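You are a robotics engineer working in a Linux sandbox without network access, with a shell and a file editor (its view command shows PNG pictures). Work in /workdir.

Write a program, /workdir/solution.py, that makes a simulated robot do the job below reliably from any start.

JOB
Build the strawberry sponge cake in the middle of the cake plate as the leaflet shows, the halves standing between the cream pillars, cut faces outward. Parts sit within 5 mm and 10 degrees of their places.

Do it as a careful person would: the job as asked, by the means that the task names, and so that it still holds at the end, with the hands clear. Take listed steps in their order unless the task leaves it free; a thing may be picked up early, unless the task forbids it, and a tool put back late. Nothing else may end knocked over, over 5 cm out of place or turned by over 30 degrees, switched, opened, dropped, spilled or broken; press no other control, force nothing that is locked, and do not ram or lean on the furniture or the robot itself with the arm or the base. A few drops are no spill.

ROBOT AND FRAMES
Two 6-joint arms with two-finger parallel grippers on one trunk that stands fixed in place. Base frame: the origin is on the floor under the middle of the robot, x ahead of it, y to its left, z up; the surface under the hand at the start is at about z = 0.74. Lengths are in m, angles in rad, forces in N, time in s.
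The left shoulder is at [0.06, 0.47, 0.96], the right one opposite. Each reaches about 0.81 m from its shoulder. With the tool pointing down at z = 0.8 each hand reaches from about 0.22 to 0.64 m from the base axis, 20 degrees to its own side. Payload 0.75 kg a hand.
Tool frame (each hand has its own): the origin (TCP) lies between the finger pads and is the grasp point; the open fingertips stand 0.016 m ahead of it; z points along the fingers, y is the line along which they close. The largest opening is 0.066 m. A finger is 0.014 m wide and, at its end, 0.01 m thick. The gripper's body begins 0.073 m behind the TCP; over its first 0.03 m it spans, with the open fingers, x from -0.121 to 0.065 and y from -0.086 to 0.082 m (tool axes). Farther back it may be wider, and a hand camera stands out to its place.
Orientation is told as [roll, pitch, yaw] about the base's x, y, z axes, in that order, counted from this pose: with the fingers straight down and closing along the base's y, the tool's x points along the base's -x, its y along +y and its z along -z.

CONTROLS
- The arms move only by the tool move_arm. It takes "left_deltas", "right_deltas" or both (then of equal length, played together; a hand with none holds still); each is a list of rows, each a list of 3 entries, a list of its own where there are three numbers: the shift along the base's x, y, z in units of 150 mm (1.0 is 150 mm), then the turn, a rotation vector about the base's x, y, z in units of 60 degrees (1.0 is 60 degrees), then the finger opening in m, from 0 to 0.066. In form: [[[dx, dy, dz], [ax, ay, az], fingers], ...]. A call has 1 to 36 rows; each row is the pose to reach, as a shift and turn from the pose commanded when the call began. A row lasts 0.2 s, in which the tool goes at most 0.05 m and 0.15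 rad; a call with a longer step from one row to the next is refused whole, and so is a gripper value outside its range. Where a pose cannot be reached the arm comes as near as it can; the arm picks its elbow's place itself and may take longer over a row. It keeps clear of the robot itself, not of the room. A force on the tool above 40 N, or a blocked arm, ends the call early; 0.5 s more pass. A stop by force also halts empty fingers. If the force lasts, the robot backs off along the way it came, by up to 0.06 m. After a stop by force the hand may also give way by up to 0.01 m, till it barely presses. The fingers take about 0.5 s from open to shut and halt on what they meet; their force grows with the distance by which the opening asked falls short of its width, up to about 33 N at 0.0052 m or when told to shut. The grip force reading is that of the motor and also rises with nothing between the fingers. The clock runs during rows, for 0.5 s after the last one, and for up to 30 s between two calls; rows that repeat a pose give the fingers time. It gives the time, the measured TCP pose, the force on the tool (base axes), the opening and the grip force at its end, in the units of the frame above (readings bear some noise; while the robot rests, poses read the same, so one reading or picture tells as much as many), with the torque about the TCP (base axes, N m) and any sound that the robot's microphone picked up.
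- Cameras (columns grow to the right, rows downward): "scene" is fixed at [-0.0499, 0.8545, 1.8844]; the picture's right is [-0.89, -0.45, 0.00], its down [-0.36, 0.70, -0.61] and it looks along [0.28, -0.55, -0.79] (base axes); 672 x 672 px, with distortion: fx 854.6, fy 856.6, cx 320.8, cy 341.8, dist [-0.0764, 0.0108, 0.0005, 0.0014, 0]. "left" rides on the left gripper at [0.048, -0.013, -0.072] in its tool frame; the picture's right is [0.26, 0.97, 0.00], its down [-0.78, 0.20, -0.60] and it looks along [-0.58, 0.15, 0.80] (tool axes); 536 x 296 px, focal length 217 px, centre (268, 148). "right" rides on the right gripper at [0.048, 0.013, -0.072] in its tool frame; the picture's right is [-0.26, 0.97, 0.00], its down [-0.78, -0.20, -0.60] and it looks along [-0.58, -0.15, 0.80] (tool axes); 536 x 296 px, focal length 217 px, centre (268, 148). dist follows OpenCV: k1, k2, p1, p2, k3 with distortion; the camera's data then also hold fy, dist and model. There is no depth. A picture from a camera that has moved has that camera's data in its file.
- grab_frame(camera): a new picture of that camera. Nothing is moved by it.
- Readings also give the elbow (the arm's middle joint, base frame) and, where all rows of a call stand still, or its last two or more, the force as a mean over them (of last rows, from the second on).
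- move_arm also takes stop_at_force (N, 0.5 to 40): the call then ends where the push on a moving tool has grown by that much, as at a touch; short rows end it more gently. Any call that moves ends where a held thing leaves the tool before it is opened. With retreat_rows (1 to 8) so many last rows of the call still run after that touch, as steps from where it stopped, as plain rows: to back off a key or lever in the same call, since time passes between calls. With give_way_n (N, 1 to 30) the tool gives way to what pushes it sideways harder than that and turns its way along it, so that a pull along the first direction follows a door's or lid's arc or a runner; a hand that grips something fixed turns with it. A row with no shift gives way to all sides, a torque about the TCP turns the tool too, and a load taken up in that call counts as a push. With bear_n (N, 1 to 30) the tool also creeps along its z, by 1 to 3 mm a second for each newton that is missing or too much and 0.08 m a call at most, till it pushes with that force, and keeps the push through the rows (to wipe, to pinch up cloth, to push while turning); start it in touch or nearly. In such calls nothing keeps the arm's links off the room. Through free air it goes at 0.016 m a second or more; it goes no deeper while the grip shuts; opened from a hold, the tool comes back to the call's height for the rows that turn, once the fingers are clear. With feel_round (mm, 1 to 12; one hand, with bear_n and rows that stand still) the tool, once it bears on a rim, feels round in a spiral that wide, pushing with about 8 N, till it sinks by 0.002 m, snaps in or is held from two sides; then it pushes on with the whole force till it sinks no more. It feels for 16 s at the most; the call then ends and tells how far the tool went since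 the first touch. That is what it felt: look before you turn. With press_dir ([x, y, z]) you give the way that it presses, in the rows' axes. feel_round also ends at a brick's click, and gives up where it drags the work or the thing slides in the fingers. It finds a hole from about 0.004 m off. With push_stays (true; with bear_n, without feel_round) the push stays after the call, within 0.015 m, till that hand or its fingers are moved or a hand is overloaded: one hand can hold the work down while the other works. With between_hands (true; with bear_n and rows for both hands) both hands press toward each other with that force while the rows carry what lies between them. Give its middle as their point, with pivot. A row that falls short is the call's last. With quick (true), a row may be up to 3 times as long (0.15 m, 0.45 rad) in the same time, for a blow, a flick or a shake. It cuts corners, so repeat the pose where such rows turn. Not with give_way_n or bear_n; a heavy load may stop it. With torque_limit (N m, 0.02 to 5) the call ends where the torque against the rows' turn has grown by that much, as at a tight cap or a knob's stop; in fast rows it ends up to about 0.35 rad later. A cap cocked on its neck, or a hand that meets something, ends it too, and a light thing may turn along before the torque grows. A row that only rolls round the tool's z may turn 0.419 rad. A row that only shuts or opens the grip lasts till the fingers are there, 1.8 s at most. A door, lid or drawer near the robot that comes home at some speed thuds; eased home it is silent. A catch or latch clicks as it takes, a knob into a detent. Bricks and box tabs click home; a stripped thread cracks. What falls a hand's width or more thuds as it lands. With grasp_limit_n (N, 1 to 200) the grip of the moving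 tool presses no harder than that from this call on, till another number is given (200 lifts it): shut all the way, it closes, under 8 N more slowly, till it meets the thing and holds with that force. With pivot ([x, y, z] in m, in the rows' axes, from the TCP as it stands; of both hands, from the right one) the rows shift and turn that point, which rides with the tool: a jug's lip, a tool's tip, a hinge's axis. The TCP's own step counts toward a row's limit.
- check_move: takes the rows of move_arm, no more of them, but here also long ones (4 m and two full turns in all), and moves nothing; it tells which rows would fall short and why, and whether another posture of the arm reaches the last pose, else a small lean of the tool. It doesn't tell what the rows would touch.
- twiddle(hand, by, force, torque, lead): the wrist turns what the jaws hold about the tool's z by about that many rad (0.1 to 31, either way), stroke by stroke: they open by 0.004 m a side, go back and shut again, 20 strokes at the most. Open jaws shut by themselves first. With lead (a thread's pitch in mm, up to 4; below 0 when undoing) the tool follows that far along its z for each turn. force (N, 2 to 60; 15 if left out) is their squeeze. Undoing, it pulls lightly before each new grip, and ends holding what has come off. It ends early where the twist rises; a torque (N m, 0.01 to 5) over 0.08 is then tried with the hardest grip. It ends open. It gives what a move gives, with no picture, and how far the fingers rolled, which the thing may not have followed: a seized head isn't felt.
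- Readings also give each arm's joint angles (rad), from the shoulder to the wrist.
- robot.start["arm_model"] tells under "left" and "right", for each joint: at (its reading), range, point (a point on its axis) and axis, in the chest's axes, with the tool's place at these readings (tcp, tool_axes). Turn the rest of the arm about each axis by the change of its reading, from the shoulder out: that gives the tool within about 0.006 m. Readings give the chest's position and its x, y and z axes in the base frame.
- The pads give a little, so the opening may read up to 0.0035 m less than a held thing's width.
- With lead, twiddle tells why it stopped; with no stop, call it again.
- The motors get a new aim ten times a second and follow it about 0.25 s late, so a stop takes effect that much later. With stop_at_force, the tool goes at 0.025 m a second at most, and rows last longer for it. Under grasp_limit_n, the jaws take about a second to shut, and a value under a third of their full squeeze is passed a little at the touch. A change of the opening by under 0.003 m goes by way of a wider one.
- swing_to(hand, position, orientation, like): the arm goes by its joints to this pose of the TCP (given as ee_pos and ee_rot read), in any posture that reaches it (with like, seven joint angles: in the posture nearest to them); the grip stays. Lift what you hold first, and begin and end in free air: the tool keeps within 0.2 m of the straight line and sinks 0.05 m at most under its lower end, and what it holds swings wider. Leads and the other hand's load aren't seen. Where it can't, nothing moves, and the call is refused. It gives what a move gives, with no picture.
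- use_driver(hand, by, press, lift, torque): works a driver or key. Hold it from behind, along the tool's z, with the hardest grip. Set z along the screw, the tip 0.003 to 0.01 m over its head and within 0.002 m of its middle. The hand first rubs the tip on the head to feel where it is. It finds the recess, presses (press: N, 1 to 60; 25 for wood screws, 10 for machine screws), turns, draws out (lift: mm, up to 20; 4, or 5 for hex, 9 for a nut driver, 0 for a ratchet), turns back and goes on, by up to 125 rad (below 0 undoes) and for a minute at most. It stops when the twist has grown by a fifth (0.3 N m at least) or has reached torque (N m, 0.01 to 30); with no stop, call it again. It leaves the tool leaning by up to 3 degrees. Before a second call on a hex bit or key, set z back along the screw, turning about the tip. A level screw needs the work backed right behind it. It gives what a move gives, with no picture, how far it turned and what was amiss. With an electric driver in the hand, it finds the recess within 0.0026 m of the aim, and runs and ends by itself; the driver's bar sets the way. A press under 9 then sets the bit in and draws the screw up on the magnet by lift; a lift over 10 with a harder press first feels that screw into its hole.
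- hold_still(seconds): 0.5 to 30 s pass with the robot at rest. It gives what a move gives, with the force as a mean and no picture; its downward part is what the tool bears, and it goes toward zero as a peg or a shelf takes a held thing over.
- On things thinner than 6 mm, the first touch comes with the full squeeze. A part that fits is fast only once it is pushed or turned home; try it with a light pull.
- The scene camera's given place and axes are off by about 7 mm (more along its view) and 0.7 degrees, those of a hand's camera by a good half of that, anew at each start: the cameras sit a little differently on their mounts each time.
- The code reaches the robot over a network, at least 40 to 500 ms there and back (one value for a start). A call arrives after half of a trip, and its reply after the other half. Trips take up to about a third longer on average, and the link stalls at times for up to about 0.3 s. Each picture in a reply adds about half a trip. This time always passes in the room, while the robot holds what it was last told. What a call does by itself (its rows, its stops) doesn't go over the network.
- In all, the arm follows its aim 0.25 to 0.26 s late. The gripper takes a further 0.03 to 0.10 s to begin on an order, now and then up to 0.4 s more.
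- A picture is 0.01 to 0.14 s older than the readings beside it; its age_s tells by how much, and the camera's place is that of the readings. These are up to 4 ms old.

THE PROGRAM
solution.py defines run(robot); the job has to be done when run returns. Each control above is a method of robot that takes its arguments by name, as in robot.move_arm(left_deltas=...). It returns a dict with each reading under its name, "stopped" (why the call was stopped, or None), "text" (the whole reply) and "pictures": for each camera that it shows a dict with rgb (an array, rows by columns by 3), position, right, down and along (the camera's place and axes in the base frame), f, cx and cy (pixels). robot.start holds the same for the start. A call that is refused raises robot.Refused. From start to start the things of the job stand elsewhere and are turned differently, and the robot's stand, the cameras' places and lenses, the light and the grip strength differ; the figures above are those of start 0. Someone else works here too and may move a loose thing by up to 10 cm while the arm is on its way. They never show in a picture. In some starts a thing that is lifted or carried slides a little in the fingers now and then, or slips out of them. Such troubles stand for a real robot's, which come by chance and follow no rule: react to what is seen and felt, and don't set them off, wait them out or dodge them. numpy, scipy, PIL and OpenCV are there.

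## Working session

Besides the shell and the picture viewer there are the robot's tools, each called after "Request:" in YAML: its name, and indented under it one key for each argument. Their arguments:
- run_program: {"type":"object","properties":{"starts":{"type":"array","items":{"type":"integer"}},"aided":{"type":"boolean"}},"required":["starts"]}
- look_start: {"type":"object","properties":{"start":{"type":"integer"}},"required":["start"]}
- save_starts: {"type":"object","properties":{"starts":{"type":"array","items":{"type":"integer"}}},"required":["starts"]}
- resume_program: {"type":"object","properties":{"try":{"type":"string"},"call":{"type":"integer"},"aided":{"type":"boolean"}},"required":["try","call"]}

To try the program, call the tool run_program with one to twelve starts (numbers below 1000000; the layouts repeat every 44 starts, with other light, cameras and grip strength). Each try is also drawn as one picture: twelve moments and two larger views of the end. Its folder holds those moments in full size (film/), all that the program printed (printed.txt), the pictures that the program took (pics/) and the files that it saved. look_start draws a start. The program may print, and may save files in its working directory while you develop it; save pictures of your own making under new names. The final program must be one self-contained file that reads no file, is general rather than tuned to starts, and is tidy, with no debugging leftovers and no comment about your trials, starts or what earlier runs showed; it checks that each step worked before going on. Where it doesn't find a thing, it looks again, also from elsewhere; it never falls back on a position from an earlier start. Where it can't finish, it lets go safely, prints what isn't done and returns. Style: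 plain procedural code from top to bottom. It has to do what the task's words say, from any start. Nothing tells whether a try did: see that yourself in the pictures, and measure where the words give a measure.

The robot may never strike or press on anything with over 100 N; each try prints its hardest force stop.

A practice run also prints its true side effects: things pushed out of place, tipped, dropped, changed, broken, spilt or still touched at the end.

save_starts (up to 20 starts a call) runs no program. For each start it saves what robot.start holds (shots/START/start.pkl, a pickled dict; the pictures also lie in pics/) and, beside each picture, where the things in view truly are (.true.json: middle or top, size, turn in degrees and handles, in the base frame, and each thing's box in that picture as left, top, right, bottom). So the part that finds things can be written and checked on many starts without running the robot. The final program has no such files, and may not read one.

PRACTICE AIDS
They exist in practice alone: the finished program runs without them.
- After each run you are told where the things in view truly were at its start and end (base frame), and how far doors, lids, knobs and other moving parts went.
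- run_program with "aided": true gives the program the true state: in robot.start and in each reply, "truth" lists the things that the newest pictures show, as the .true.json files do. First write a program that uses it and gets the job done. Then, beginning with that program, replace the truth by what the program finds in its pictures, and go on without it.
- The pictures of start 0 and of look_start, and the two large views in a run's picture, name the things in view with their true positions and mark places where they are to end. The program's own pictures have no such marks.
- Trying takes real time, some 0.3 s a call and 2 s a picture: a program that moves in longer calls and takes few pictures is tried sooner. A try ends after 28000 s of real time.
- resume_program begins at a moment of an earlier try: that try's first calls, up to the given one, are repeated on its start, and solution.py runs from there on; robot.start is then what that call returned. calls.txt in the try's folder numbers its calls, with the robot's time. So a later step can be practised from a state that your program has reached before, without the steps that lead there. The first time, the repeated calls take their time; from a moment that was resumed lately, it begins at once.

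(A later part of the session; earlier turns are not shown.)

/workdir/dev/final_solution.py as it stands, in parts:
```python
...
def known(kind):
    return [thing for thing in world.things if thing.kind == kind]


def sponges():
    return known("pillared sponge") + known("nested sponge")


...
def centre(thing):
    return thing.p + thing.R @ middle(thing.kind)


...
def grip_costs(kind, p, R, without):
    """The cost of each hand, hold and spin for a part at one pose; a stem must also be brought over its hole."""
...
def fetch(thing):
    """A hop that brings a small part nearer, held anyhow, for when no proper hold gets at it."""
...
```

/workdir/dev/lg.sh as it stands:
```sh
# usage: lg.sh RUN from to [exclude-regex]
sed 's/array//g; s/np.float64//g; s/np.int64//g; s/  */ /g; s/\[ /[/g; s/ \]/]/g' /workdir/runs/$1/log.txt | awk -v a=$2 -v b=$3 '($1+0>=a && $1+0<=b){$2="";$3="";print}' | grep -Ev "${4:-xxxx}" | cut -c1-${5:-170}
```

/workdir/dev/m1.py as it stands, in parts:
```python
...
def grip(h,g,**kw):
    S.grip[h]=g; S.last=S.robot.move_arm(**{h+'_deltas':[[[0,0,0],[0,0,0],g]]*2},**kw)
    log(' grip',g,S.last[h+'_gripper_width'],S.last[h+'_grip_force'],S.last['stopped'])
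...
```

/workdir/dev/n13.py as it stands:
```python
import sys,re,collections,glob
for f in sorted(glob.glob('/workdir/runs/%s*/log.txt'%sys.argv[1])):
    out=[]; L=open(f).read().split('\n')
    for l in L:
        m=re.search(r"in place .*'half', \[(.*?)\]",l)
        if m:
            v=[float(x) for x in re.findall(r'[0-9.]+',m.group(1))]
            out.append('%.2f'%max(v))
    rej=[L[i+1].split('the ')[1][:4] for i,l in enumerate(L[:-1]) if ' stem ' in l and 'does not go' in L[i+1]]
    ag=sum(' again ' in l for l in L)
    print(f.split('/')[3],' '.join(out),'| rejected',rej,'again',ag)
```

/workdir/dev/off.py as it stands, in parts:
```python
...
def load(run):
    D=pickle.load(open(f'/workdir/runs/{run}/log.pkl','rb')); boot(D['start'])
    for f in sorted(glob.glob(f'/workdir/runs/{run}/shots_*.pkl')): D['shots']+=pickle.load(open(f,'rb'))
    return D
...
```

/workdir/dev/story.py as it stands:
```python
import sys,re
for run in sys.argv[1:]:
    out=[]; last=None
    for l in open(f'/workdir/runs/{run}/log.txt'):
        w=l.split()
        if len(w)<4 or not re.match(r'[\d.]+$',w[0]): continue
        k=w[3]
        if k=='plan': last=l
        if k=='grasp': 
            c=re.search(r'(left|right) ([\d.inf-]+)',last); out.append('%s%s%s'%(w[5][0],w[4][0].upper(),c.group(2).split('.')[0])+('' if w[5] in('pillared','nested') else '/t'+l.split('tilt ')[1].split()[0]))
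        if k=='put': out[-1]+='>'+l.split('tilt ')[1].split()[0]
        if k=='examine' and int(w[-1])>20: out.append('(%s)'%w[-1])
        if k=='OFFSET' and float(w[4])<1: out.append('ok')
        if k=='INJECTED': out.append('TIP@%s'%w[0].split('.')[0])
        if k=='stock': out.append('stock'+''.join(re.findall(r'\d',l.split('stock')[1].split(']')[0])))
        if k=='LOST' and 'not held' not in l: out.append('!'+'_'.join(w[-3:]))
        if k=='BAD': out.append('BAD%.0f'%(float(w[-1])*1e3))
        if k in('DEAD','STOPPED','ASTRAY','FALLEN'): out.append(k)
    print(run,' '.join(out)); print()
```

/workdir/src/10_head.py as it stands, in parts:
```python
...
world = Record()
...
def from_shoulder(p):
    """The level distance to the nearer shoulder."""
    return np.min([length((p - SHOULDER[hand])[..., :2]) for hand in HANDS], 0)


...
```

Request:
run_program:
  starts: [246,310,34,35,36,37,38,39,40,41,42,43]

```text
start 246: the program ran to its end; ended at 3011 s after 1554 calls; force stops 2, the hardest at 40 N; side effects: none; picture: runs/028_start246/film.png
truly, at the start (base frame, m): cake plate middle [0.588, -0.021, 0.745], turned 3.0 degrees; pillared sponge middle [0.619, 0.27, 0.806], turned -90.0 degrees; nested sponge middle [0.619, -0.316, 0.797], turned -91.0 degrees; strawberry half middle [0.464, 0.241, 0.76], turned 45.0 degrees; strawberry half middle [0.403, 0.169, 0.76], turned -147.0 degrees; strawberry half middle [0.475, 0.296, 0.76], turned -83.0 degrees; strawberry half middle [0.606, 0.153, 0.76], turned 180.0 degrees; strawberry half middle [0.444, 0.182, 0.76], turned 162.0 degrees; strawberry half middle [0.512, 0.47, 0.756], turned -69.0 degrees; hulled strawberry middle [0.418, -0.408, 0.76], turned -91.0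 degrees; hulled strawberry middle [0.419, -0.342, 0.76], turned -44.0 degrees; hulled strawberry middle [0.419, -0.279, 0.76], turned 6.0 degrees; hulled strawberry middle [0.484, -0.409, 0.76], turned 50.0 degrees; hulled strawberry middle [0.485, -0.343, 0.76], turned 97.0 degrees; hulled strawberry middle [0.486, -0.277, 0.76], turned 144.0 degrees; flower pick middle [0.517, 0.172, 0.787], turned -90.0 degrees
truly, at the end (base frame, m): cake plate middle [0.588, -0.021, 0.745], turned 3.0 degrees; pillared sponge middle [0.59, -0.02, 0.782], turned 149.0 degrees; nested sponge middle [0.594, -0.023, 0.837], turned -96.0 degrees; strawberry half middle [0.536, 0.014, 0.796], turned 151.0 degrees; strawberry half middle [0.536, -0.051, 0.796], turned -151.0 degrees; strawberry half middle [0.59, 0.04, 0.796], turned 89.0 degrees; hulled strawberry middle [0.418, -0.408, 0.76], turned -91.0 degrees; hulled strawberry middle [0.57, 0.029, 0.86], turned -87.0 degrees; hulled strawberry middle [0.419, -0.279, 0.76], turned 6.0 degrees; hulled strawberry middle [0.617, -0.073, 0.86], turned 42.0 degrees; hulled strawberry middle [0.538, -0.016, 0.86], turned 58.0 degrees; hulled strawberry middle [0.649, -0.028, 0.86], turned 98.0 degrees; flower pick middle [0.517, 0.172, 0.787], turned -90.0 degrees; sugar rose middle [0.393, -0.249, 0.772], turned 129.0 degrees
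Not done: berry, pick, rose. Reason: there have been too many setbacks.

start 310: the program ran to its end; ended at 1451 s after 685 calls; force stops 0; side effects: none; picture: runs/028_start310/film.png
truly, at the start (base frame, m): cake plate middle [0.487, 0.009, 0.745], turned -2.0 degrees; pillared sponge middle [0.585, 0.315, 0.806], turned -90.0 degrees; nested sponge middle [0.573, -0.268, 0.797], turned -91.0 degrees; strawberry half middle [0.348, 0.154, 0.756], turned -118.0 degrees; strawberry half middle [0.421, 0.28, 0.76], turned 139.0 degrees; strawberry half middle [0.361, 0.48, 0.756], turned -92.0 degrees; strawberry half middle [0.411, 0.406, 0.76], turned -113.0 degrees; strawberry half middle [0.488, 0.436, 0.76], turned -82.0 degrees; strawberry half middle [0.316, 0.373, 0.756], turned -146.0 degrees; hulled strawberry middle [0.372, -0.36, 0.76], turned -91.0 degrees; hulled strawberry middle [0.373, -0.294, 0.76], turned -44.0 degrees; hulled strawberry middle [0.373, -0.228, 0.76], turned 3.0 degrees; hulled strawberry middle [0.438, -0.361, 0.76], turned 50.0 degrees; hulled strawberry middle [0.439, -0.295, 0.76], turned 97.0 degrees; hulled strawberry middle [0.439, -0.229, 0.76], turned 144.0 degrees; flower pick middle [0.484, 0.216, 0.787], turned -90.0 degrees
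truly, at the end (base frame, m): cake plate middle [0.487, 0.008, 0.745], turned -2.0 degrees; pillared sponge middle [0.487, 0.008, 0.782], turned 150.0 degrees; nested sponge middle [0.487, 0.009, 0.837], turned -90.0 degrees; strawberry half middle [0.432, -0.022, 0.796], turned -150.0 degrees; hulled strawberry middle [0.459, 0.057, 0.86], turned -91.0 degrees; hulled strawberry middle [0.459, -0.039, 0.86], turned -43.0 degrees; hulled strawberry middle [0.516, 0.057, 0.86], turned 63.0 degrees; hulled strawberry middle [0.431, 0.009, 0.86], turned 51.0 degrees; hulled strawberry middle [0.514, -0.038, 0.86], turned 98.0 degrees; hulled strawberry middle [0.543, 0.01, 0.86], turned 116.0 degrees; sugar rose middle [0.486, 0.008, 0.873], turned -59.0 degrees; filling tray middle [0.51, 0.315, 0.757], turned -90.0 degrees

start 34: the program ran to its end; ended at 1718 s after 951 calls; force stops 0; side effects: none; picture: runs/028_start34/film.png
truly, at the start (base frame, m): cake plate middle [0.556, -0.072, 0.745], turned 3.0 degrees; pillared sponge middle [0.635, 0.215, 0.806], turned -90.0 degrees; nested sponge middle [0.615, -0.398, 0.797], turned -89.0 degrees; strawberry half middle [0.415, 0.234, 0.76], turned 104.0 degrees; strawberry half middle [0.528, 0.387, 0.756], turned 28.0 degrees; strawberry half middle [0.633, 0.087, 0.76], turned 88.0 degrees; strawberry half middle [0.401, 0.325, 0.76], turned 10.0 degrees; strawberry half middle [0.396, 0.402, 0.756], turned -11.0 degrees; strawberry half middle [0.446, 0.305, 0.76], turned -3.0 degrees; hulled strawberry middle [0.405, -0.492, 0.76], turned -33.0 degrees; hulled strawberry middle [0.416, -0.43, 0.76], turned -42.0 degrees; hulled strawberry middle [0.415, -0.364, 0.76],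 turned 5.0 degrees; hulled strawberry middle [0.483, -0.495, 0.76], turned 52.0 degrees; hulled strawberry middle [0.482, -0.429, 0.76], turned 99.0 degrees; hulled strawberry middle [0.481, -0.363, 0.76], turned 146.0 degrees; flower pick middle [0.534, 0.115, 0.787], turned -90.0 degrees
truly, at the end (base frame, m): cake plate middle [0.556, -0.072, 0.745], turned 3.0 degrees; pillared sponge middle [0.556, -0.072, 0.782], turned 30.0 degrees; nested sponge middle [0.557, -0.073, 0.837], turned -89.0 degrees; strawberry half middle [0.502, -0.039, 0.796], turned 152.0 degrees; strawberry half middle [0.555, -0.01, 0.796], turned 91.0 degrees; hulled strawberry middle [0.586, -0.12, 0.86], turned -31.0 degrees; hulled strawberry middle [0.528, -0.024, 0.86], turned -40.0 degrees; hulled strawberry middle [0.5, -0.073, 0.86], turned 5.0 degrees; hulled strawberry middle [0.612, -0.072, 0.86], turned 48.0 degrees; hulled strawberry middle [0.584, -0.024, 0.86], turned 69.0 degrees; hulled strawberry middle [0.53, -0.121, 0.86], turned 102.0 degrees; flower pick middle [0.556, -0.074, 0.831], turned -60.0 degrees; sugar rose middle [0.557, -0.073, 0.873], turned 108.0 degrees; topping tray middle [0.54, -0.399, 0.757], turned -89.0 degrees

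start 35: the program ran to its end; ended at 1288 s after 672 calls; force stops 0; side effects: none; picture: runs/028_start35/film.png
truly, at the start (base frame, m): cake plate middle [0.416, 0.037, 0.745], turned -6.0 degrees; pillared sponge middle [0.535, 0.365, 0.806], turned -90.0 degrees; nested sponge middle [0.532, -0.273, 0.797], turned -89.0 degrees; strawberry half middle [0.381, 0.423, 0.76], turned 136.0 degrees; strawberry half middle [0.346, 0.574, 0.756], turned -61.0 degrees; strawberry half middle [0.518, 0.238, 0.76], turned 91.0 degrees; strawberry half middle [0.367, 0.259, 0.76], turned 63.0 degrees; strawberry half middle [0.291, 0.55, 0.756], turned 156.0 degrees; strawberry half middle [0.577, 0.248, 0.76], turned -88.0 degrees; hulled strawberry middle [0.333, -0.371, 0.76], turned -89.0 degrees; hulled strawberry middle [0.332, -0.305, 0.76], turned -42.0 degrees; hulled strawberry middle [0.331, -0.239, 0.76], turned 5.0 degrees; hulled strawberry middle [0.399, -0.37, 0.76], turned 52.0 degrees; hulled strawberry middle [0.398, -0.304, 0.76], turned 99.0 degrees; hulled strawberry middle [0.397, -0.238, 0.76], turned 146.0 degrees; flower pick middle [0.434, 0.266, 0.787], turned -90.0 degrees
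truly, at the end (base frame, m): cake plate middle [0.417, 0.037, 0.745], turned -6.0 degrees; pillared sponge middle [0.416, 0.038, 0.782], turned 30.0 degrees; nested sponge middle [0.419, 0.038, 0.837], turned -90.0 degrees; strawberry half middle [0.362, 0.01, 0.796], turned -149.0 degrees; hulled strawberry middle [0.446, 0.087, 0.86], turned -135.0 degrees; hulled strawberry middle [0.391, 0.087, 0.86], turned -59.0 degrees; hulled strawberry middle [0.391, -0.01, 0.86], turned 4.0 degrees; hulled strawberry middle [0.362, 0.037, 0.86], turned 52.0 degrees; hulled strawberry middle [0.445, -0.01, 0.86], turned 98.0 degrees; hulled strawberry middle [0.475, 0.038, 0.86], turned -168.0 degrees; sugar rose middle [0.419, 0.038, 0.873], turned 123.0 degrees; filling tray middle [0.46, 0.365, 0.757], turned -90.0 degrees; topping tray middle [0.457, -0.274, 0.757], turned -89.0 degrees

start 36: the program ran to its end; ended at 1352 s after 779 calls; force stops 0; side effects: none; picture: runs/028_start36/film.png
truly, at the start (base frame, m): cake plate middle [0.476, 0.126, 0.745], turned -4.0 degrees; pillared sponge middle [0.585, 0.415, 0.806], turned -90.0 degrees; nested sponge middle [0.576, -0.169, 0.797], turned -88.0 degrees; strawberry half middle [0.319, 0.419, 0.756], turned 117.0 degrees; strawberry half middle [0.478, 0.457, 0.76], turned 153.0 degrees; strawberry half middle [0.31, 0.501, 0.756], turned -5.0 degrees; strawberry half middle [0.477, 0.374, 0.76], turned -174.0 degrees; strawberry half middle [0.662, 0.189, 0.756], turned 101.0 degrees; strawberry half middle [0.479, 0.622, 0.756], turned 86.0 degrees; hulled strawberry middle [0.378, -0.269, 0.76], turned -88.0 degrees; hulled strawberry middle [0.377, -0.203, 0.76], turned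 -41.0 degrees; hulled strawberry middle [0.375, -0.137, 0.76], turned 6.0 degrees; hulled strawberry middle [0.432, -0.258, 0.76], turned 4.0 degrees; hulled strawberry middle [0.443, -0.202, 0.76], turned 100.0 degrees; hulled strawberry middle [0.441, -0.136, 0.76], turned 147.0 degrees; flower pick middle [0.484, 0.316, 0.787], turned -90.0 degrees
truly, at the end (base frame, m): cake plate middle [0.476, 0.126, 0.745], turned -4.0 degrees; pillared sponge middle [0.477, 0.126, 0.782], turned -90.0 degrees; nested sponge middle [0.477, 0.125, 0.837], turned -90.0 degrees; strawberry half middle [0.478, 0.189, 0.796], turned 91.0 degrees; strawberry half middle [0.531, 0.157, 0.796], turned 31.0 degrees; strawberry half middle [0.424, 0.158, 0.796], turned 151.0 degrees; hulled strawberry middle [0.449, 0.173, 0.86], turned -86.0 degrees; hulled strawberry middle [0.421, 0.125, 0.86], turned -87.0 degrees; hulled strawberry middle [0.505, 0.078, 0.86], turned 6.0 degrees; hulled strawberry middle [0.505, 0.174, 0.86], turned -10.0 degrees; hulled strawberry middle [0.448, 0.076, 0.86], turned 85.0 degrees; hulled strawberry middle [0.534, 0.126, 0.86], turned 87.0 degrees; flower pick middle [0.476, 0.125, 0.831], turned -92.0 degrees; sugar rose middle [0.475, 0.126, 0.873], turned -61.0 degrees; filling tray middle [0.51, 0.415, 0.757], turned -90.0 degrees

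start 37: the program ran to its end; ended at 1373 s after 678 calls; force stops 1, the hardest at 40 N; side effects: none; picture: runs/028_start37/film.png
truly, at the start (base frame, m): cake plate middle [0.464, -0.097, 0.745], turned -30.0 degrees; pillared sponge middle [0.535, 0.215, 0.806], turned -90.0 degrees; nested sponge middle [0.529, -0.41, 0.797], turned -89.0 degrees; strawberry half middle [0.262, 0.137, 0.756], turned 28.0 degrees; strawberry half middle [0.443, 0.322, 0.76], turned 48.0 degrees; strawberry half middle [0.308, 0.099, 0.76], turned 178.0 degrees; strawberry half middle [0.336, 0.34, 0.76], turned -130.0 degrees; strawberry half middle [0.362, 0.093, 0.76], turned 21.0 degrees; strawberry half middle [0.403, 0.223, 0.76], turned -36.0 degrees; hulled strawberry middle [0.331, -0.509, 0.76], turned -89.0 degrees; hulled strawberry middle [0.33, -0.443, 0.76], turned -42.0 degrees; hulled strawberry middle [0.329, -0.377, 0.76], turned 5.0 degrees; hulled strawberry middle [0.397, -0.508, 0.76], turned 52.0 degrees; hulled strawberry middle [0.396, -0.442, 0.76], turned 99.0 degrees; hulled strawberry middle [0.395, -0.376, 0.76], turned 146.0 degrees; flower pick middle [0.434, 0.116, 0.787], turned -90.0 degrees
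truly, at the end (base frame, m): cake plate middle [0.464, -0.097, 0.745], turned -30.0 degrees; pillared sponge middle [0.464, -0.096, 0.782], turned 90.0 degrees; nested sponge middle [0.464, -0.096, 0.837], turned -89.0 degrees; strawberry half middle [0.409, -0.127, 0.796], turned -148.0 degrees; strawberry half middle [0.464, -0.157, 0.796], turned -90.0 degrees; strawberry half middle [0.464, -0.033, 0.796], turned 91.0 degrees; strawberry half middle [0.41, -0.066, 0.796], turned 151.0 degrees; hulled strawberry middle [0.409, -0.097, 0.86], turned -89.0 degrees; hulled strawberry middle [0.493, -0.145, 0.86], turned -42.0 degrees; hulled strawberry middle [0.437, -0.146, 0.86], turned 5.0 degrees; hulled strawberry middle [0.437, -0.048, 0.86], turned 53.0 degrees; hulled strawberry middle [0.521, -0.095, 0.86], turned 99.0 degrees; hulled strawberry middle [0.492, -0.046, 0.86], turned 117.0 degrees; flower pick middle [0.464, -0.095, 0.831], turned -88.0 degrees; sugar rose middle [0.464, -0.095, 0.873], turned 57.0 degrees; topping tray middle [0.454, -0.412, 0.757], turned -89.0 degrees

start 38: the program ran to its end; ended at 1578 s after 722 calls; force stops 0; side effects: none; picture: runs/028_start38/film.png
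truly, at the start (base frame, m): cake plate middle [0.424, 0.079, 0.745], turned -4.0 degrees; pillared sponge middle [0.535, 0.365, 0.806], turned -90.0 degrees; nested sponge middle [0.535, -0.245, 0.797], turned -90.0 degrees; strawberry half middle [0.411, 0.463, 0.76], turned -111.0 degrees; strawberry half middle [0.468, 0.549, 0.756], turned 143.0 degrees; strawberry half middle [0.377, 0.416, 0.76], turned 105.0 degrees; strawberry half middle [0.553, 0.472, 0.76], turned 59.0 degrees; strawberry half middle [0.307, 0.565, 0.756], turned -132.0 degrees; strawberry half middle [0.576, 0.166, 0.756], turned 107.0 degrees; hulled strawberry middle [0.335, -0.34, 0.76], turned -90.0 degrees; hulled strawberry middle [0.335, -0.274, 0.76], turned -43.0 degrees; hulled strawberry middle [0.335, -0.208, 0.76], turned 4.0 degrees; hulled strawberry middle [0.401, -0.34, 0.76], turned 51.0 degrees; hulled strawberry middle [0.401, -0.274, 0.76], turned 98.0 degrees; hulled strawberry middle [0.401, -0.208, 0.76], turned 145.0 degrees; flower pick middle [0.434, 0.266, 0.787], turned -90.0 degrees
truly, at the end (base frame, m): cake plate middle [0.424, 0.079, 0.745], turned -4.0 degrees; pillared sponge middle [0.425, 0.08, 0.782], turned -30.0 degrees; nested sponge middle [0.425, 0.079, 0.837], turned -91.0 degrees; hulled strawberry middle [0.397, 0.128, 0.86], turned -105.0 degrees; hulled strawberry middle [0.369, 0.081, 0.86], turned -61.0 degrees; hulled strawberry middle [0.48, 0.08, 0.86], turned 63.0 degrees; hulled strawberry middle [0.454, 0.127, 0.86], turned 4.0 degrees; hulled strawberry middle [0.397, 0.032, 0.86], turned 97.0 degrees; hulled strawberry middle [0.452, 0.031, 0.86], turned 129.0 degrees; flower pick middle [0.425, 0.079, 0.831], turned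 -91.0 degrees; sugar rose middle [0.425, 0.078, 0.873], turned -23.0 degrees; filling tray middle [0.46, 0.365, 0.757], turned -90.0 degrees

start 39: the program ran to its end; ended at 1647 s after 741 calls; force stops 0; side effects: none; picture: runs/028_start39/film.png
truly, at the start (base frame, m): cake plate middle [0.452, 0.067, 0.745], turned -5.0 degrees; pillared sponge middle [0.567, 0.353, 0.806], turned -91.0 degrees; nested sponge middle [0.58, -0.218, 0.797], turned -92.0 degrees; strawberry half middle [0.43, 0.468, 0.76], turned -3.0 degrees; strawberry half middle [0.393, 0.534, 0.756], turned -29.0 degrees; strawberry half middle [0.407, 0.404, 0.76], turned -13.0 degrees; strawberry half middle [0.341, 0.427, 0.76], turned 14.0 degrees; strawberry half middle [0.379, 0.244, 0.76], turned 68.0 degrees; strawberry half middle [0.331, 0.248, 0.76], turned 11.0 degrees; hulled strawberry middle [0.377, -0.307, 0.76], turned -92.0 degrees; hulled strawberry middle [0.379, -0.241, 0.76], turned -45.0 degrees; hulled strawberry middle [0.381, -0.175, 0.76], turned 2.0 degrees; hulled strawberry middle [0.43, -0.306, 0.76], turned 116.0 degrees; hulled strawberry middle [0.445, -0.243, 0.76], turned 96.0 degrees; hulled strawberry middle [0.447, -0.177, 0.76], turned 143.0 degrees; flower pick middle [0.465, 0.255, 0.787], turned -91.0 degrees
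truly, at the end (base frame, m): cake plate middle [0.452, 0.067, 0.745], turned -5.0 degrees; pillared sponge middle [0.452, 0.069, 0.782], turned -151.0 degrees; nested sponge middle [0.453, 0.068, 0.837], turned -90.0 degrees; strawberry half middle [0.398, 0.099, 0.796], turned 149.0 degrees; hulled strawberry middle [0.425, 0.116, 0.86], turned -107.0 degrees; hulled strawberry middle [0.481, 0.117, 0.86], turned 30.0 degrees; hulled strawberry middle [0.424, 0.019, 0.86], turned 3.0 degrees; hulled strawberry middle [0.396, 0.068, 0.86], turned 101.0 degrees; hulled strawberry middle [0.509, 0.069, 0.86], turned 67.0 degrees; hulled strawberry middle [0.482, 0.02, 0.86], turned 143.0 degrees; flower pick middle [0.453, 0.068, 0.831], turned -92.0 degrees; sugar rose middle [0.452, 0.067, 0.873], turned 134.0 degrees; filling tray middle [0.492, 0.354, 0.757], turned -91.0 degrees

start 40: the program ran to its end; ended at 1451 s after 810 calls; force stops 2, the hardest at 40 N; side effects: none; picture: runs/028_start40/film.png
truly, at the start (base frame, m): cake plate middle [0.546, -0.067, 0.745], turned 4.0 degrees; pillared sponge middle [0.635, 0.215, 0.806], turned -90.0 degrees; nested sponge middle [0.635, -0.395, 0.797], turned -90.0 degrees; strawberry half middle [0.429, 0.279, 0.76], turned -8.0 degrees; strawberry half middle [0.681, 0.103, 0.76], turned 123.0 degrees; strawberry half middle [0.517, 0.253, 0.76], turned 59.0 degrees; strawberry half middle [0.537, 0.373, 0.756], turned 83.0 degrees; strawberry half middle [0.362, 0.198, 0.756], turned 48.0 degrees; strawberry half middle [0.458, 0.207, 0.76], turned -90.0 degrees; hulled strawberry middle [0.435, -0.49, 0.76], turned -90.0 degrees; hulled strawberry middle [0.435, -0.424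, 0.76], turned -43.0 degrees; hulled strawberry middle [0.435, -0.358, 0.76], turned 4.0 degrees; hulled strawberry middle [0.501, -0.49, 0.76], turned 51.0 degrees; hulled strawberry middle [0.501, -0.424, 0.76], turned 98.0 degrees; hulled strawberry middle [0.501, -0.358, 0.76], turned 145.0 degrees; flower pick middle [0.534, 0.116, 0.787], turned -90.0 degrees
truly, at the end (base frame, m): cake plate middle [0.546, -0.067, 0.745], turned 4.0 degrees; pillared sponge middle [0.546, -0.068, 0.782], turned -30.0 degrees; nested sponge middle [0.546, -0.067, 0.837], turned -89.0 degrees; hulled strawberry middle [0.49, -0.067, 0.86], turned -90.0 degrees; hulled strawberry middle [0.519, -0.116, 0.86], turned -43.0 degrees; hulled strawberry middle [0.575, -0.114, 0.86], turned 4.0 degrees; hulled strawberry middle [0.519, -0.019, 0.86], turned 51.0 degrees; hulled strawberry middle [0.601, -0.067, 0.86], turned 82.0 degrees; hulled strawberry middle [0.573, -0.019, 0.86], turned 115.0 degrees; sugar rose middle [0.546, -0.067, 0.873], turned -24.0 degrees; topping tray middle [0.56, -0.395, 0.757], turned -90.0 degrees

start 41: the program ran to its end; ended at 1432 s after 900 calls; force stops 0; side effects: none; picture: runs/028_start41/film.png
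truly, at the start (base frame, m): cake plate middle [0.475, -0.027, 0.745], turned -6.0 degrees; pillared sponge middle [0.535, 0.265, 0.806], turned -90.0 degrees; nested sponge middle [0.521, -0.32, 0.797], turned -90.0 degrees; strawberry half middle [0.593, 0.429, 0.756], turned -47.0 degrees; strawberry half middle [0.431, 0.45, 0.756], turned -151.0 degrees; strawberry half middle [0.375, 0.33, 0.76], turned -134.0 degrees; strawberry half middle [0.513, 0.381, 0.76], turned -156.0 degrees; strawberry half middle [0.323, 0.454, 0.756], turned 74.0 degrees; strawberry half middle [0.33, 0.157, 0.76], turned 11.0 degrees; hulled strawberry middle [0.322, -0.416, 0.76], turned -90.0 degrees; hulled strawberry middle [0.321, -0.35, 0.76], turned -43.0 degrees; hulled strawberry middle [0.321, -0.284, 0.76], turned 4.0 degrees; hulled strawberry middle [0.388, -0.416, 0.76], turned 51.0 degrees; hulled strawberry middle [0.387, -0.35, 0.76], turned 98.0 degrees; hulled strawberry middle [0.387, -0.286, 0.76], turned 146.0 degrees; flower pick middle [0.434, 0.166, 0.787], turned -90.0 degrees
truly, at the end (base frame, m): cake plate middle [0.475, -0.027, 0.745], turned -6.0 degrees; pillared sponge middle [0.474, -0.027, 0.782], turned 90.0 degrees; nested sponge middle [0.475, -0.026, 0.837], turned -89.0 degrees; hulled strawberry middle [0.449, -0.076, 0.86], turned -90.0 degrees; hulled strawberry middle [0.418, -0.028, 0.86], turned -43.0 degrees; hulled strawberry middle [0.503, 0.024, 0.86], turned -55.0 degrees; hulled strawberry middle [0.503, -0.075, 0.86], turned 51.0 degrees; hulled strawberry middle [0.532, -0.025, 0.86], turned 68.0 degrees; hulled strawberry middle [0.446, 0.021, 0.86], turned 117.0 degrees; sugar rose middle [0.476, -0.026, 0.873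], turned -161.0 degrees; topping tray middle [0.446, -0.32, 0.757], turned -90.0 degrees; filling tray middle [0.46, 0.265, 0.757], turned -90.0 degrees

start 42: the program ran to its end; ended at 1310 s after 730 calls; force stops 0; side effects: none; picture: runs/028_start42/film.png
truly, at the start (base frame, m): cake plate middle [0.537, -0.041, 0.745], turned 2.0 degrees; pillared sponge middle [0.635, 0.265, 0.806], turned -90.0 degrees; nested sponge middle [0.635, -0.345, 0.797], turned -90.0 degrees; strawberry half middle [0.362, 0.288, 0.756], turned 22.0 degrees; strawberry half middle [0.698, 0.162, 0.76], turned 88.0 degrees; strawberry half middle [0.409, 0.437, 0.756], turned -49.0 degrees; strawberry half middle [0.469, 0.462, 0.756], turned 84.0 degrees; strawberry half middle [0.408, 0.137, 0.76], turned 80.0 degrees; strawberry half middle [0.687, -0.097, 0.756], turned 79.0 degrees; hulled strawberry middle [0.435, -0.44, 0.76], turned -90.0 degrees; hulled strawberry middle [0.435, -0.374, 0.76], turned -43.0 degrees; hulled strawberry middle [0.435, -0.308, 0.76], turned 4.0 degrees; hulled strawberry middle [0.483, -0.432, 0.76], turned 150.0 degrees; hulled strawberry middle [0.501, -0.374, 0.76], turned 98.0 degrees; hulled strawberry middle [0.501, -0.309, 0.76], turned 146.0 degrees; flower pick middle [0.536, 0.165, 0.787], turned -90.0 degrees
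truly, at the end (base frame, m): cake plate middle [0.537, -0.041, 0.745], turned 2.0 degrees; pillared sponge middle [0.521, -0.053, 0.782], turned 150.0 degrees; nested sponge middle [0.635, -0.345, 0.797], turned -90.0 degrees; strawberry half middle [0.466, -0.025, 0.796], turned 150.0 degrees; strawberry half middle [0.468, -0.085, 0.796], turned -151.0 degrees; strawberry half middle [0.577, -0.085, 0.796], turned -30.0 degrees; strawberry half middle [0.522, 0.008, 0.796], turned 90.0 degrees; strawberry half middle [0.575, -0.023, 0.796], turned 31.0 degrees; strawberry half middle [0.687, -0.097, 0.756], turned 79.0 degrees; hulled strawberry middle [0.435, -0.44, 0.76], turned -90.0 degrees; hulled strawberry middle [0.435, -0.374, 0.76], turned -43.0 degrees; hulled strawberry middle [0.435, -0.308, 0.76], turned 4.0 degrees; hulled strawberry middle [0.483, -0.432, 0.76], turned 150.0 degrees; hulled strawberry middle [0.501, -0.374, 0.76], turned 98.0 degrees; hulled strawberry middle [0.501, -0.309, 0.76], turned 146.0 degrees; flower pick middle [0.536, 0.165, 0.787], turned -90.0 degrees
Not done: half, nested sponge, berry, pick, rose. Reason: the half cannot be gripped and brought to its place.

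start 43: the program ran to its end; ended at 1574 s after 724 calls; force stops 0; side effects: none; picture: runs/028_start43/film.png
truly, at the start (base frame, m): cake plate middle [0.481, 0.024, 0.745], turned -2.0 degrees; pillared sponge middle [0.635, 0.315, 0.806], turned -90.0 degrees; nested sponge middle [0.619, -0.309, 0.797], turned -90.0 degrees; strawberry half middle [0.37, 0.272, 0.756], turned 38.0 degrees; strawberry half middle [0.483, 0.51, 0.756], turned 116.0 degrees; strawberry half middle [0.506, 0.328, 0.76], turned 64.0 degrees; strawberry half middle [0.458, 0.337, 0.76], turned 83.0 degrees; strawberry half middle [0.62, 0.204, 0.76], turned 108.0 degrees; strawberry half middle [0.405, 0.497, 0.756], turned 158.0 degrees; hulled strawberry middle [0.419, -0.404, 0.76], turned -90.0 degrees; hulled strawberry middle [0.419, -0.338, 0.76], turned -43.0 degrees; hulled strawberry middle [0.419, -0.272, 0.76], turned 4.0 degrees; hulled strawberry middle [0.485, -0.404, 0.76], turned 51.0 degrees; hulled strawberry middle [0.485, -0.338, 0.76], turned 98.0 degrees; hulled strawberry middle [0.485, -0.272, 0.76], turned 145.0 degrees; flower pick middle [0.534, 0.216, 0.787], turned -90.0 degrees
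truly, at the end (base frame, m): cake plate middle [0.481, 0.024, 0.745], turned -2.0 degrees; pillared sponge middle [0.482, 0.024, 0.782], turned 90.0 degrees; nested sponge middle [0.482, 0.024, 0.837], turned -90.0 degrees; hulled strawberry middle [0.424, 0.024, 0.86], turned -90.0 degrees; hulled strawberry middle [0.453, -0.024, 0.86], turned -45.0 degrees; hulled strawberry middle [0.454, 0.072, 0.86], turned 89.0 degrees; hulled strawberry middle [0.509, 0.072, 0.86], turned 22.0 degrees; hulled strawberry middle [0.509, -0.026, 0.86], turned 98.0 degrees; hulled strawberry middle [0.538, 0.022, 0.86], turned 115.0 degrees; flower pick middle [0.481, 0.024, 0.831], turned -90.0 degrees; sugar rose middle [0.482, 0.024, 0.873], turned -124.0 degrees
```

```bash
cd /workdir; for s in 246 42 34 37 40; do python3 dev/story.py 028_start$s | fold -w 230; done; python3 dev/n13.py 028; grep -c TUG runs/028*/log.txt | grep -v ":0"; grep -h "stock \[" runs/028_start42/log.txt | head -3 | cut -c1-220
```

```text
028_start246 stock0000 pL2 STOPPED ASTRAY>45 ok pR1 STOPPED ASTRAY>38 ok pR1>38 hL3/t23>23 ok hL4/t23>23 ok hL3/t23>23 ok pL-2>38 hL3/t23>23 ok hL3/t22>23 ok hL4/t22>23 ok pL0>38 hL4/t23>23 ok pL0>38 hL9/t30>30 hL3/t23>23 ok pR3>3
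8 ok nR2>45 ok nR2>45 ok !berry_has_moved !where_it_was stock0000 bR3/t52>52 ok bR3/t52>52 ok bL2/t45 STOPPED ASTRAY>45 (112) (23) (112) bR2/t40>30 ok bR3/t52>52 ok bR12/t52>52 ok bR5/t0>0 bL2/t45>45 ok bL2/t45 BAD40 stock0000 bL2
/t45>45 ok DEAD DEAD DEAD

028_start42 stock0000 pL1>38 ok hL4/t15>15 pR0>23 pR0>23 ok pR0>23 pR0>23 ok pR0>23 hR0/t0>0 ok hL4/t15>15 hR1/t8>8 ok pR0>23 ok pR2>23 pR0>23 ok pR2>23 pR-2>30 hL4/t8>8 hR0/t0>0 ok hL6/t15>15 hR1/t0>0 ok pR-2>30 hL6/t53>52 hR0/t0
>0 ok DEAD pR2>23 ok stock0000 DEAD stock0000 pR1>23 DEAD

028_start34 stock0000 pL6>45 pR0>23 ok pR0>23 ok hL4/t15>15 hR0/t0>0 ok hL5/t15>15 hR1/t8>8 ok hL5/t8>8 hR2/t15>15 ok pR-0>30 ok hL5/t15>15 hR1/t8>8 ok hR3/t8>8 ok pR-0>23 ok hL6/t15>15 hR1/t8>8 ok pR-0>30 ok hL11/t30>30 hL4/t15>1
5 hR1/t8>8 ok hR5/t15>15 ok nR1>23 ok bR2/t37>38 ok !berry_has_moved !where_it_was stock0000 bR1/t38>38 ok bR1/t30>30 ok bR1/t22>23 ok bR1/t15>15 ok bR1/t15>15 pL4/t60>60 ok (64) rR0/t27>36 ok

028_start37 stock0000 pL1 STOPPED ASTRAY>38 ok pR0>0 ok pR0>0 hL1/t8>8 ok hL1/t8>8 ok hR2/t15>15 ok hL3/t0>0 hR0/t0>0 ok pR-5>0 hL2/t8>8 ok hL2/t8>8 ok pR0>0 ok nR0>8 ok bR1/t15>15 ok bR1/t15>15 ok bR0/t7>8 ok bR0/t0>0 ok bR0/t0>0
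 ok bR1/t0>0 ok pL2/t45>43 ok (64) rR0/t27>38 ok

028_start40 stock0000 pL3 STOPPED ASTRAY STOPPED ASTRAY>45 ok hL4/t8>8 hR0/t0>0 ok hL4/t15>15 hR1/t8>8 ok pR-1>23 ok hL4/t8>8 hR1/t8>8 ok pR-1>23 ok hL4/t15>15 hR1/t8>8 ok pR-1>23 ok hL4/t8>8 hR1/t8>8 ok pR-1>23 ok hL9/t45>45 hL4/
t15>15 hR1/t8>8 ok nR1>23 ok bR1/t38>38 ok bR1/t37>38 ok bR1/t22>23 ok bR1/t22>23 ok bR1/t7>8 ok bR0/t7>8 ok pL2/t52>53 ok (64) rR2/t3>67 ok

028_start246 0.45 | rejected [] again 5
028_start310 0.66 | rejected [] again 2
028_start34 0.76 0.48 | rejected [] again 4
028_start35 0.70 0.69 | rejected [] again 1
028_start36 0.35 | rejected [] again 1
028_start37 0.43 | rejected [] again 3
028_start38 0.37 | rejected [] again 1
028_start39 0.54 | rejected [] again 3
028_start40 0.58 | rejected [] again 2
028_start41 0.73 0.91 0.95 0.83 | rejected [] again 4
028_start42  | rejected [] again 3
028_start43 0.52 | rejected [] again 2
 113.6   250   31 stock [0, 0, 0, 0] 0.35309736175989404 0.7570973617598942 [('pla', array([542., -42., 740.])), ('nes', array([ 640., -346.,  774.])), ('pil', array([641., 264., 774.])), ('ros', array([ 483., -293.,  79
1158.3  1751  133 stock [0, 0, 0, 0]
1254.0  1896  147 stock [0, 0, 0, 0]
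```

View /workdir/runs/028_start42/film.png

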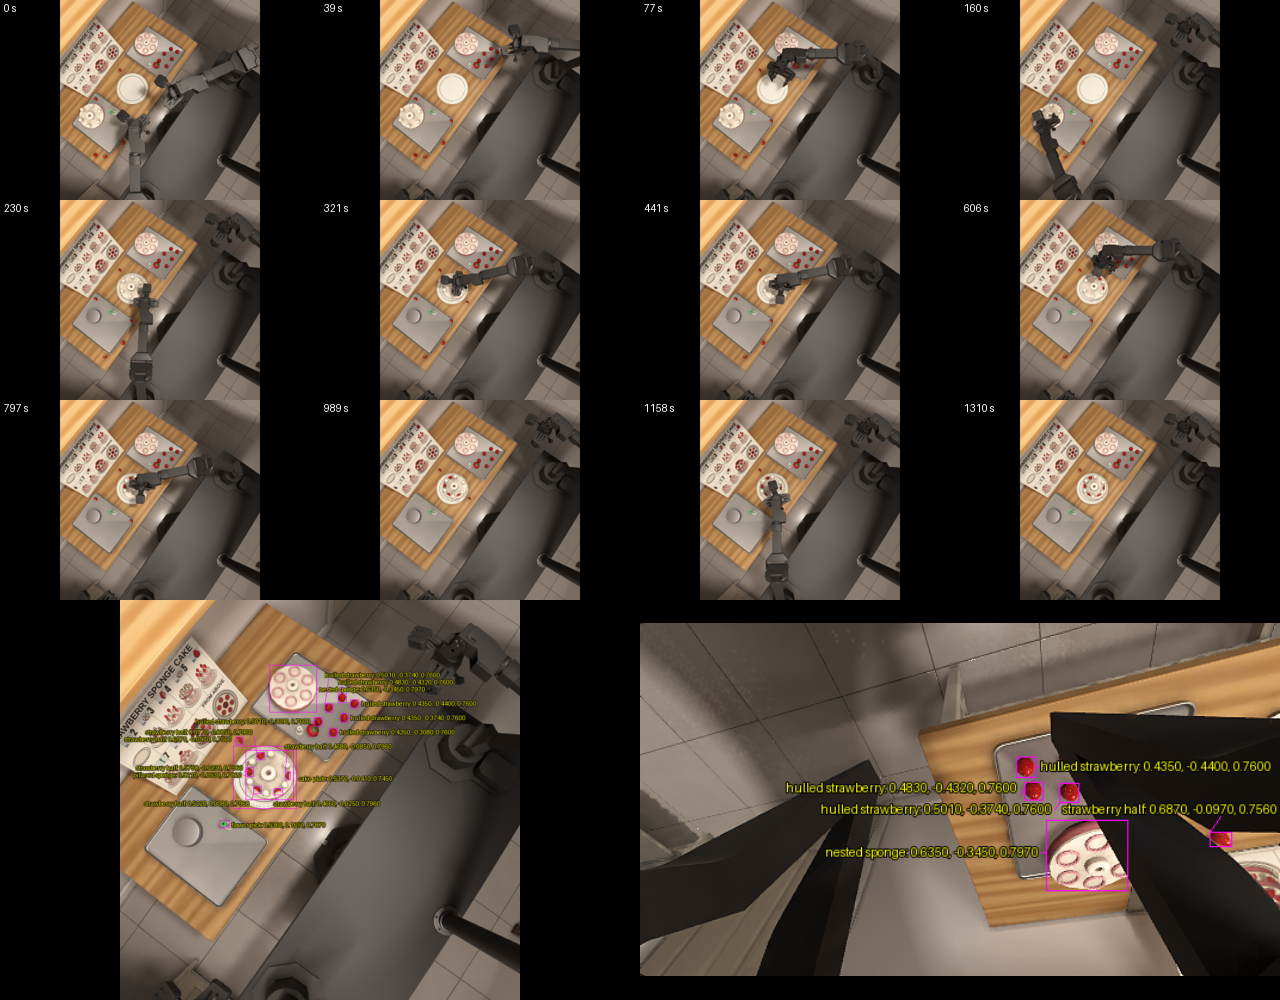

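```bash
cd /workdir; ls runs/028_start42/mark*; cat > dev/q13.py <<'EOF'
exec(open('/workdir/dev/off.py').read())
D=load('028_start42')
fs=sorted(glob.glob('/workdir/runs/028_start42/mark_*.pkl'),key=lambda f:int(f.split('_')[-1][:-4]))
for f in (fs[0],fs[1],fs[-1]):
    vars(world).update(pickle.load(open(f,'rb')))
    print(f,[(t.kind[:3],(t.p*1e3).round()) for t in sponges()],world.back)
    for h in known('half'):
        if from_shoulder(h.p)>0.66:
            c=grip_costs('half',h.p,h.R,h); hop=fetch(h)
            print(' ',(h.p*1e3).round(),'%.3f'%from_shoulder(centre(h)),c.min((1,2)),'fetch %.1f'%hop.cost, (hop.hand,hop.end.p.round(3),np.degrees(np.arccos(-(h.R@hop.grip.R)[2,2]))) if np.isfinite(hop.cost) else '')
            keep=world.things
            for name in ('pillared sponge','nested sponge','plate','rose'):
                world.things=[t for t in keep if t.kind!=name and not (name=='pillared sponge' and t.kind=='half' and t.p[2]>0.77)]
                print('     without',name,grip_costs('half',h.p,h.R,h).min((1,2)),'fetch %.1f'%fetch(h).cost)
            world.things=keep
EOF
python3 dev/q13.py; sh dev/lg.sh 028_start42 880 1130 "counts|band|toppled|other|unturned" 200
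```

```text
runs/028_start42/mark_592.pkl
runs/028_start42/mark_616.pkl
runs/028_start42/mark_664.pkl
runs/028_start42/mark_67.pkl
runs/028_start42/mark_97.pkl
/workdir/runs/028_start42/mark_67.pkl [('pil', array([641., 264., 774.])), ('nes', array([ 640., -346.,  774.]))] 0.7570973617598942
  [703. 168. 744.] 0.713 [inf inf] fetch inf 
     without pillared sponge [1.22  inf] fetch 8.1
     without nested sponge [inf inf] fetch inf
     without plate [inf inf] fetch inf
     without rose [inf inf] fetch inf
  [693. -91. 740.] 0.733 [inf inf] fetch 12.0 ('right', array([0.42, 0.08, 0.74]), np.float64(52.500000000000014))
     without pillared sponge [inf inf] fetch 12.0
     without nested sponge [inf inf] fetch 12.0
     without plate [inf inf] fetch 9.0
     without rose [inf inf] fetch 12.0
/workdir/runs/028_start42/mark_97.pkl [('pil', array([542., -43., 750.])), ('nes', array([ 640., -346.,  774.]))] 0.7570973617598942
  [703. 168. 744.] 0.713 [1.22  inf] fetch 8.1 ('left', array([0.54, 0.25, 0.74]), np.float64(37.50000000000002))
     without pillared sponge [1.22  inf] fetch 8.1
     without nested sponge [1.22  inf] fetch 8.1
     without plate [1.22  inf] fetch 8.1
     without rose [1.22  inf] fetch 8.1
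  [693. -91. 740.] 0.733 [inf inf] fetch 40.3 ('right', array([0.43, 0.08, 0.74]), np.float64(52.500000000000014))
     without pillared sponge [inf inf] fetch 12.0
     without nested sponge [inf inf] fetch 40.3
     without plate [inf inf] fetch 40.4
     without rose [inf inf] fetch 40.3
/workdir/runs/028_start42/mark_664.pkl [('pil', array([542., -43., 750.])), ('nes', array([ 640., -346.,  774.]))] 0.7570973617598942
  [604. -79. 780.] 0.667 [ inf 18.1] fetch 8.8 ('right', array([ 0.53, -0.43,  0.74]), np.float64(22.500000000000103))
     without pillared sponge [ inf 0.48] fetch 6.7
     without nested sponge [ inf 18.1] fetch 8.8
     without plate [ inf 18.1] fetch 8.8
     without rose [ inf 18.1] fetch 8.8
  [603.  -9. 780.] 0.704 [inf inf] fetch 10.5 ('left', array([0.54, 0.33, 0.74]), np.float64(45.000000000000014))
     without pillared sponge [1.05 0.7 ] fetch 7.5
     without nested sponge [inf inf] fetch 10.5
     without plate [inf inf] fetch 10.5
     without rose [inf inf] fetch 10.5
887.2   put miss [-0.4 -0.9 -1.6] gap 14.7 14.7 tilt 0 [0.9 -0.7 1.4] [0.4 1.3 -1.8] [-0.9 -1.1 -1.5]
894.8   examine right half 0.49 [-1.1 0.7 0.] tilt 0
894.8   OFFSET 0.25
894.8   plan pillared sponge right -2.6 [527.2 -55.1 750.] [527.3 -54.9 750.] ((3), (5))
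901.0   confirm 0.200
905.6   grasp right pillared sponge miss [-0.7 -1.1 -0.5] tilt 30 h 57 [-1.4 -0.1 -3.4] [0.1 0.5 -1.1]
916.9   put miss [-0.8 0.6 -3.] gap 50.1 50.1 tilt 30 [-1.1 -0.2 -3.9] [-0.6 -0.6 -1.8] [-0.1 0.5 0.7]
927.0   sight right [('pla', ([0.2, -0.1]), (-0.0)), ('pil', ([1.2, -0.9]), (-121.0))]
927.0   OFFSET 3.99
927.0   plan half left 5.7 [702.8 168.2 744.] [416.9 -99.8 740.] None
947.1   examine left half 0.60 [1.1 0.2 0.] tilt 0
947.1   plan half left 6.9 [703.3 168.5 744.] [403.1 -48.8 740.] None
953.8   confirm 0.59 [0.1 -0.2 0.] 0.9
958.7   grasp left half miss [-0.2 -0. 0.5] tilt 53 h 22 [-0. -0.4 -0.8] [-0.4 0.6 -0.1]
972.7   put miss [-0.8 -0.1 -1.1] gap 14.7 14.7 tilt 52 [-0.8 1.8 -3.2] [-0.8 -1.7 -1.1] [-1. -0.1 -0.5]
982.2   examine left half 0.49 [2.5 0.9 0.] tilt 0
982.2   OFFSET 14.97
982.2   plan half right 0.5 [405.5 -47.9 740.] [467.2 -89.8 780.] None
997.3   examine right half 0.55 [0.3 0.5 0.] tilt 0
997.3   plan half right 0.5 [405.6 -47.4 740.] [467.2 -89.8 780.] None
1002.8   confirm 0.49 [-0. -0.2 0.] 1.4
1007.4   grasp right half miss [-0.5 0.1 0.1] tilt 0 h 21 [-0.9 -0.4 -2.3] [-0.2 -0.2 -0.7]
1023.0   put miss [-0.8 0.9 -0.8] gap 14.6 14.5 tilt 0 [-0.9 0.8 -0.6] [-1.4 0.6 -1.8] [-1.4 0.3 -0.3]
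1031.5   examine right half 0.42 [0.8 -0.6 0.] tilt 0
1031.5   OFFSET 0.34
1050.6   examine right half 0.66 [-0. 0.4 0.] tilt 0
1050.6   DEAD END the half cannot be gripped and brought to its place
1061.0   MARK pillared sponge call 592
1061.0   plan pillared sponge right 2.2 [528.4 -55.9 750.] [542.5 -41.6 750.] None
1070.4   sight right [('pla', ([-0., 0.]), (-0.0)), ('pil', ([-0. , 0.1]), (-121.0))]
1070.4   plan pillared sponge right 2.3 [528.4 -55.7 750.] [542.4 -41.6 750.] None
1075.3   confirm 0.200
1080.1   grasp right pillared sponge miss [1.1 0.2 0.3] tilt 23 h 57 [0.6 0.1 0.4] [-0.1 -1.3 -0.1]
1088.8   put miss [-0.9 0. -2.1] gap 50.0 50.0 tilt 23 [0.5 -0.7 -3.] [-0.2 -0.5 -2.1] [-0.7 0.1 -0.3]
1098.3   sight right [('pla', ([0.2, 0.3]), (0.0)), ('pil', ([0.4, -0.4]), (-120.0))]
1098.3   OFFSET 0.15
1098.3   MARK half call 616
```

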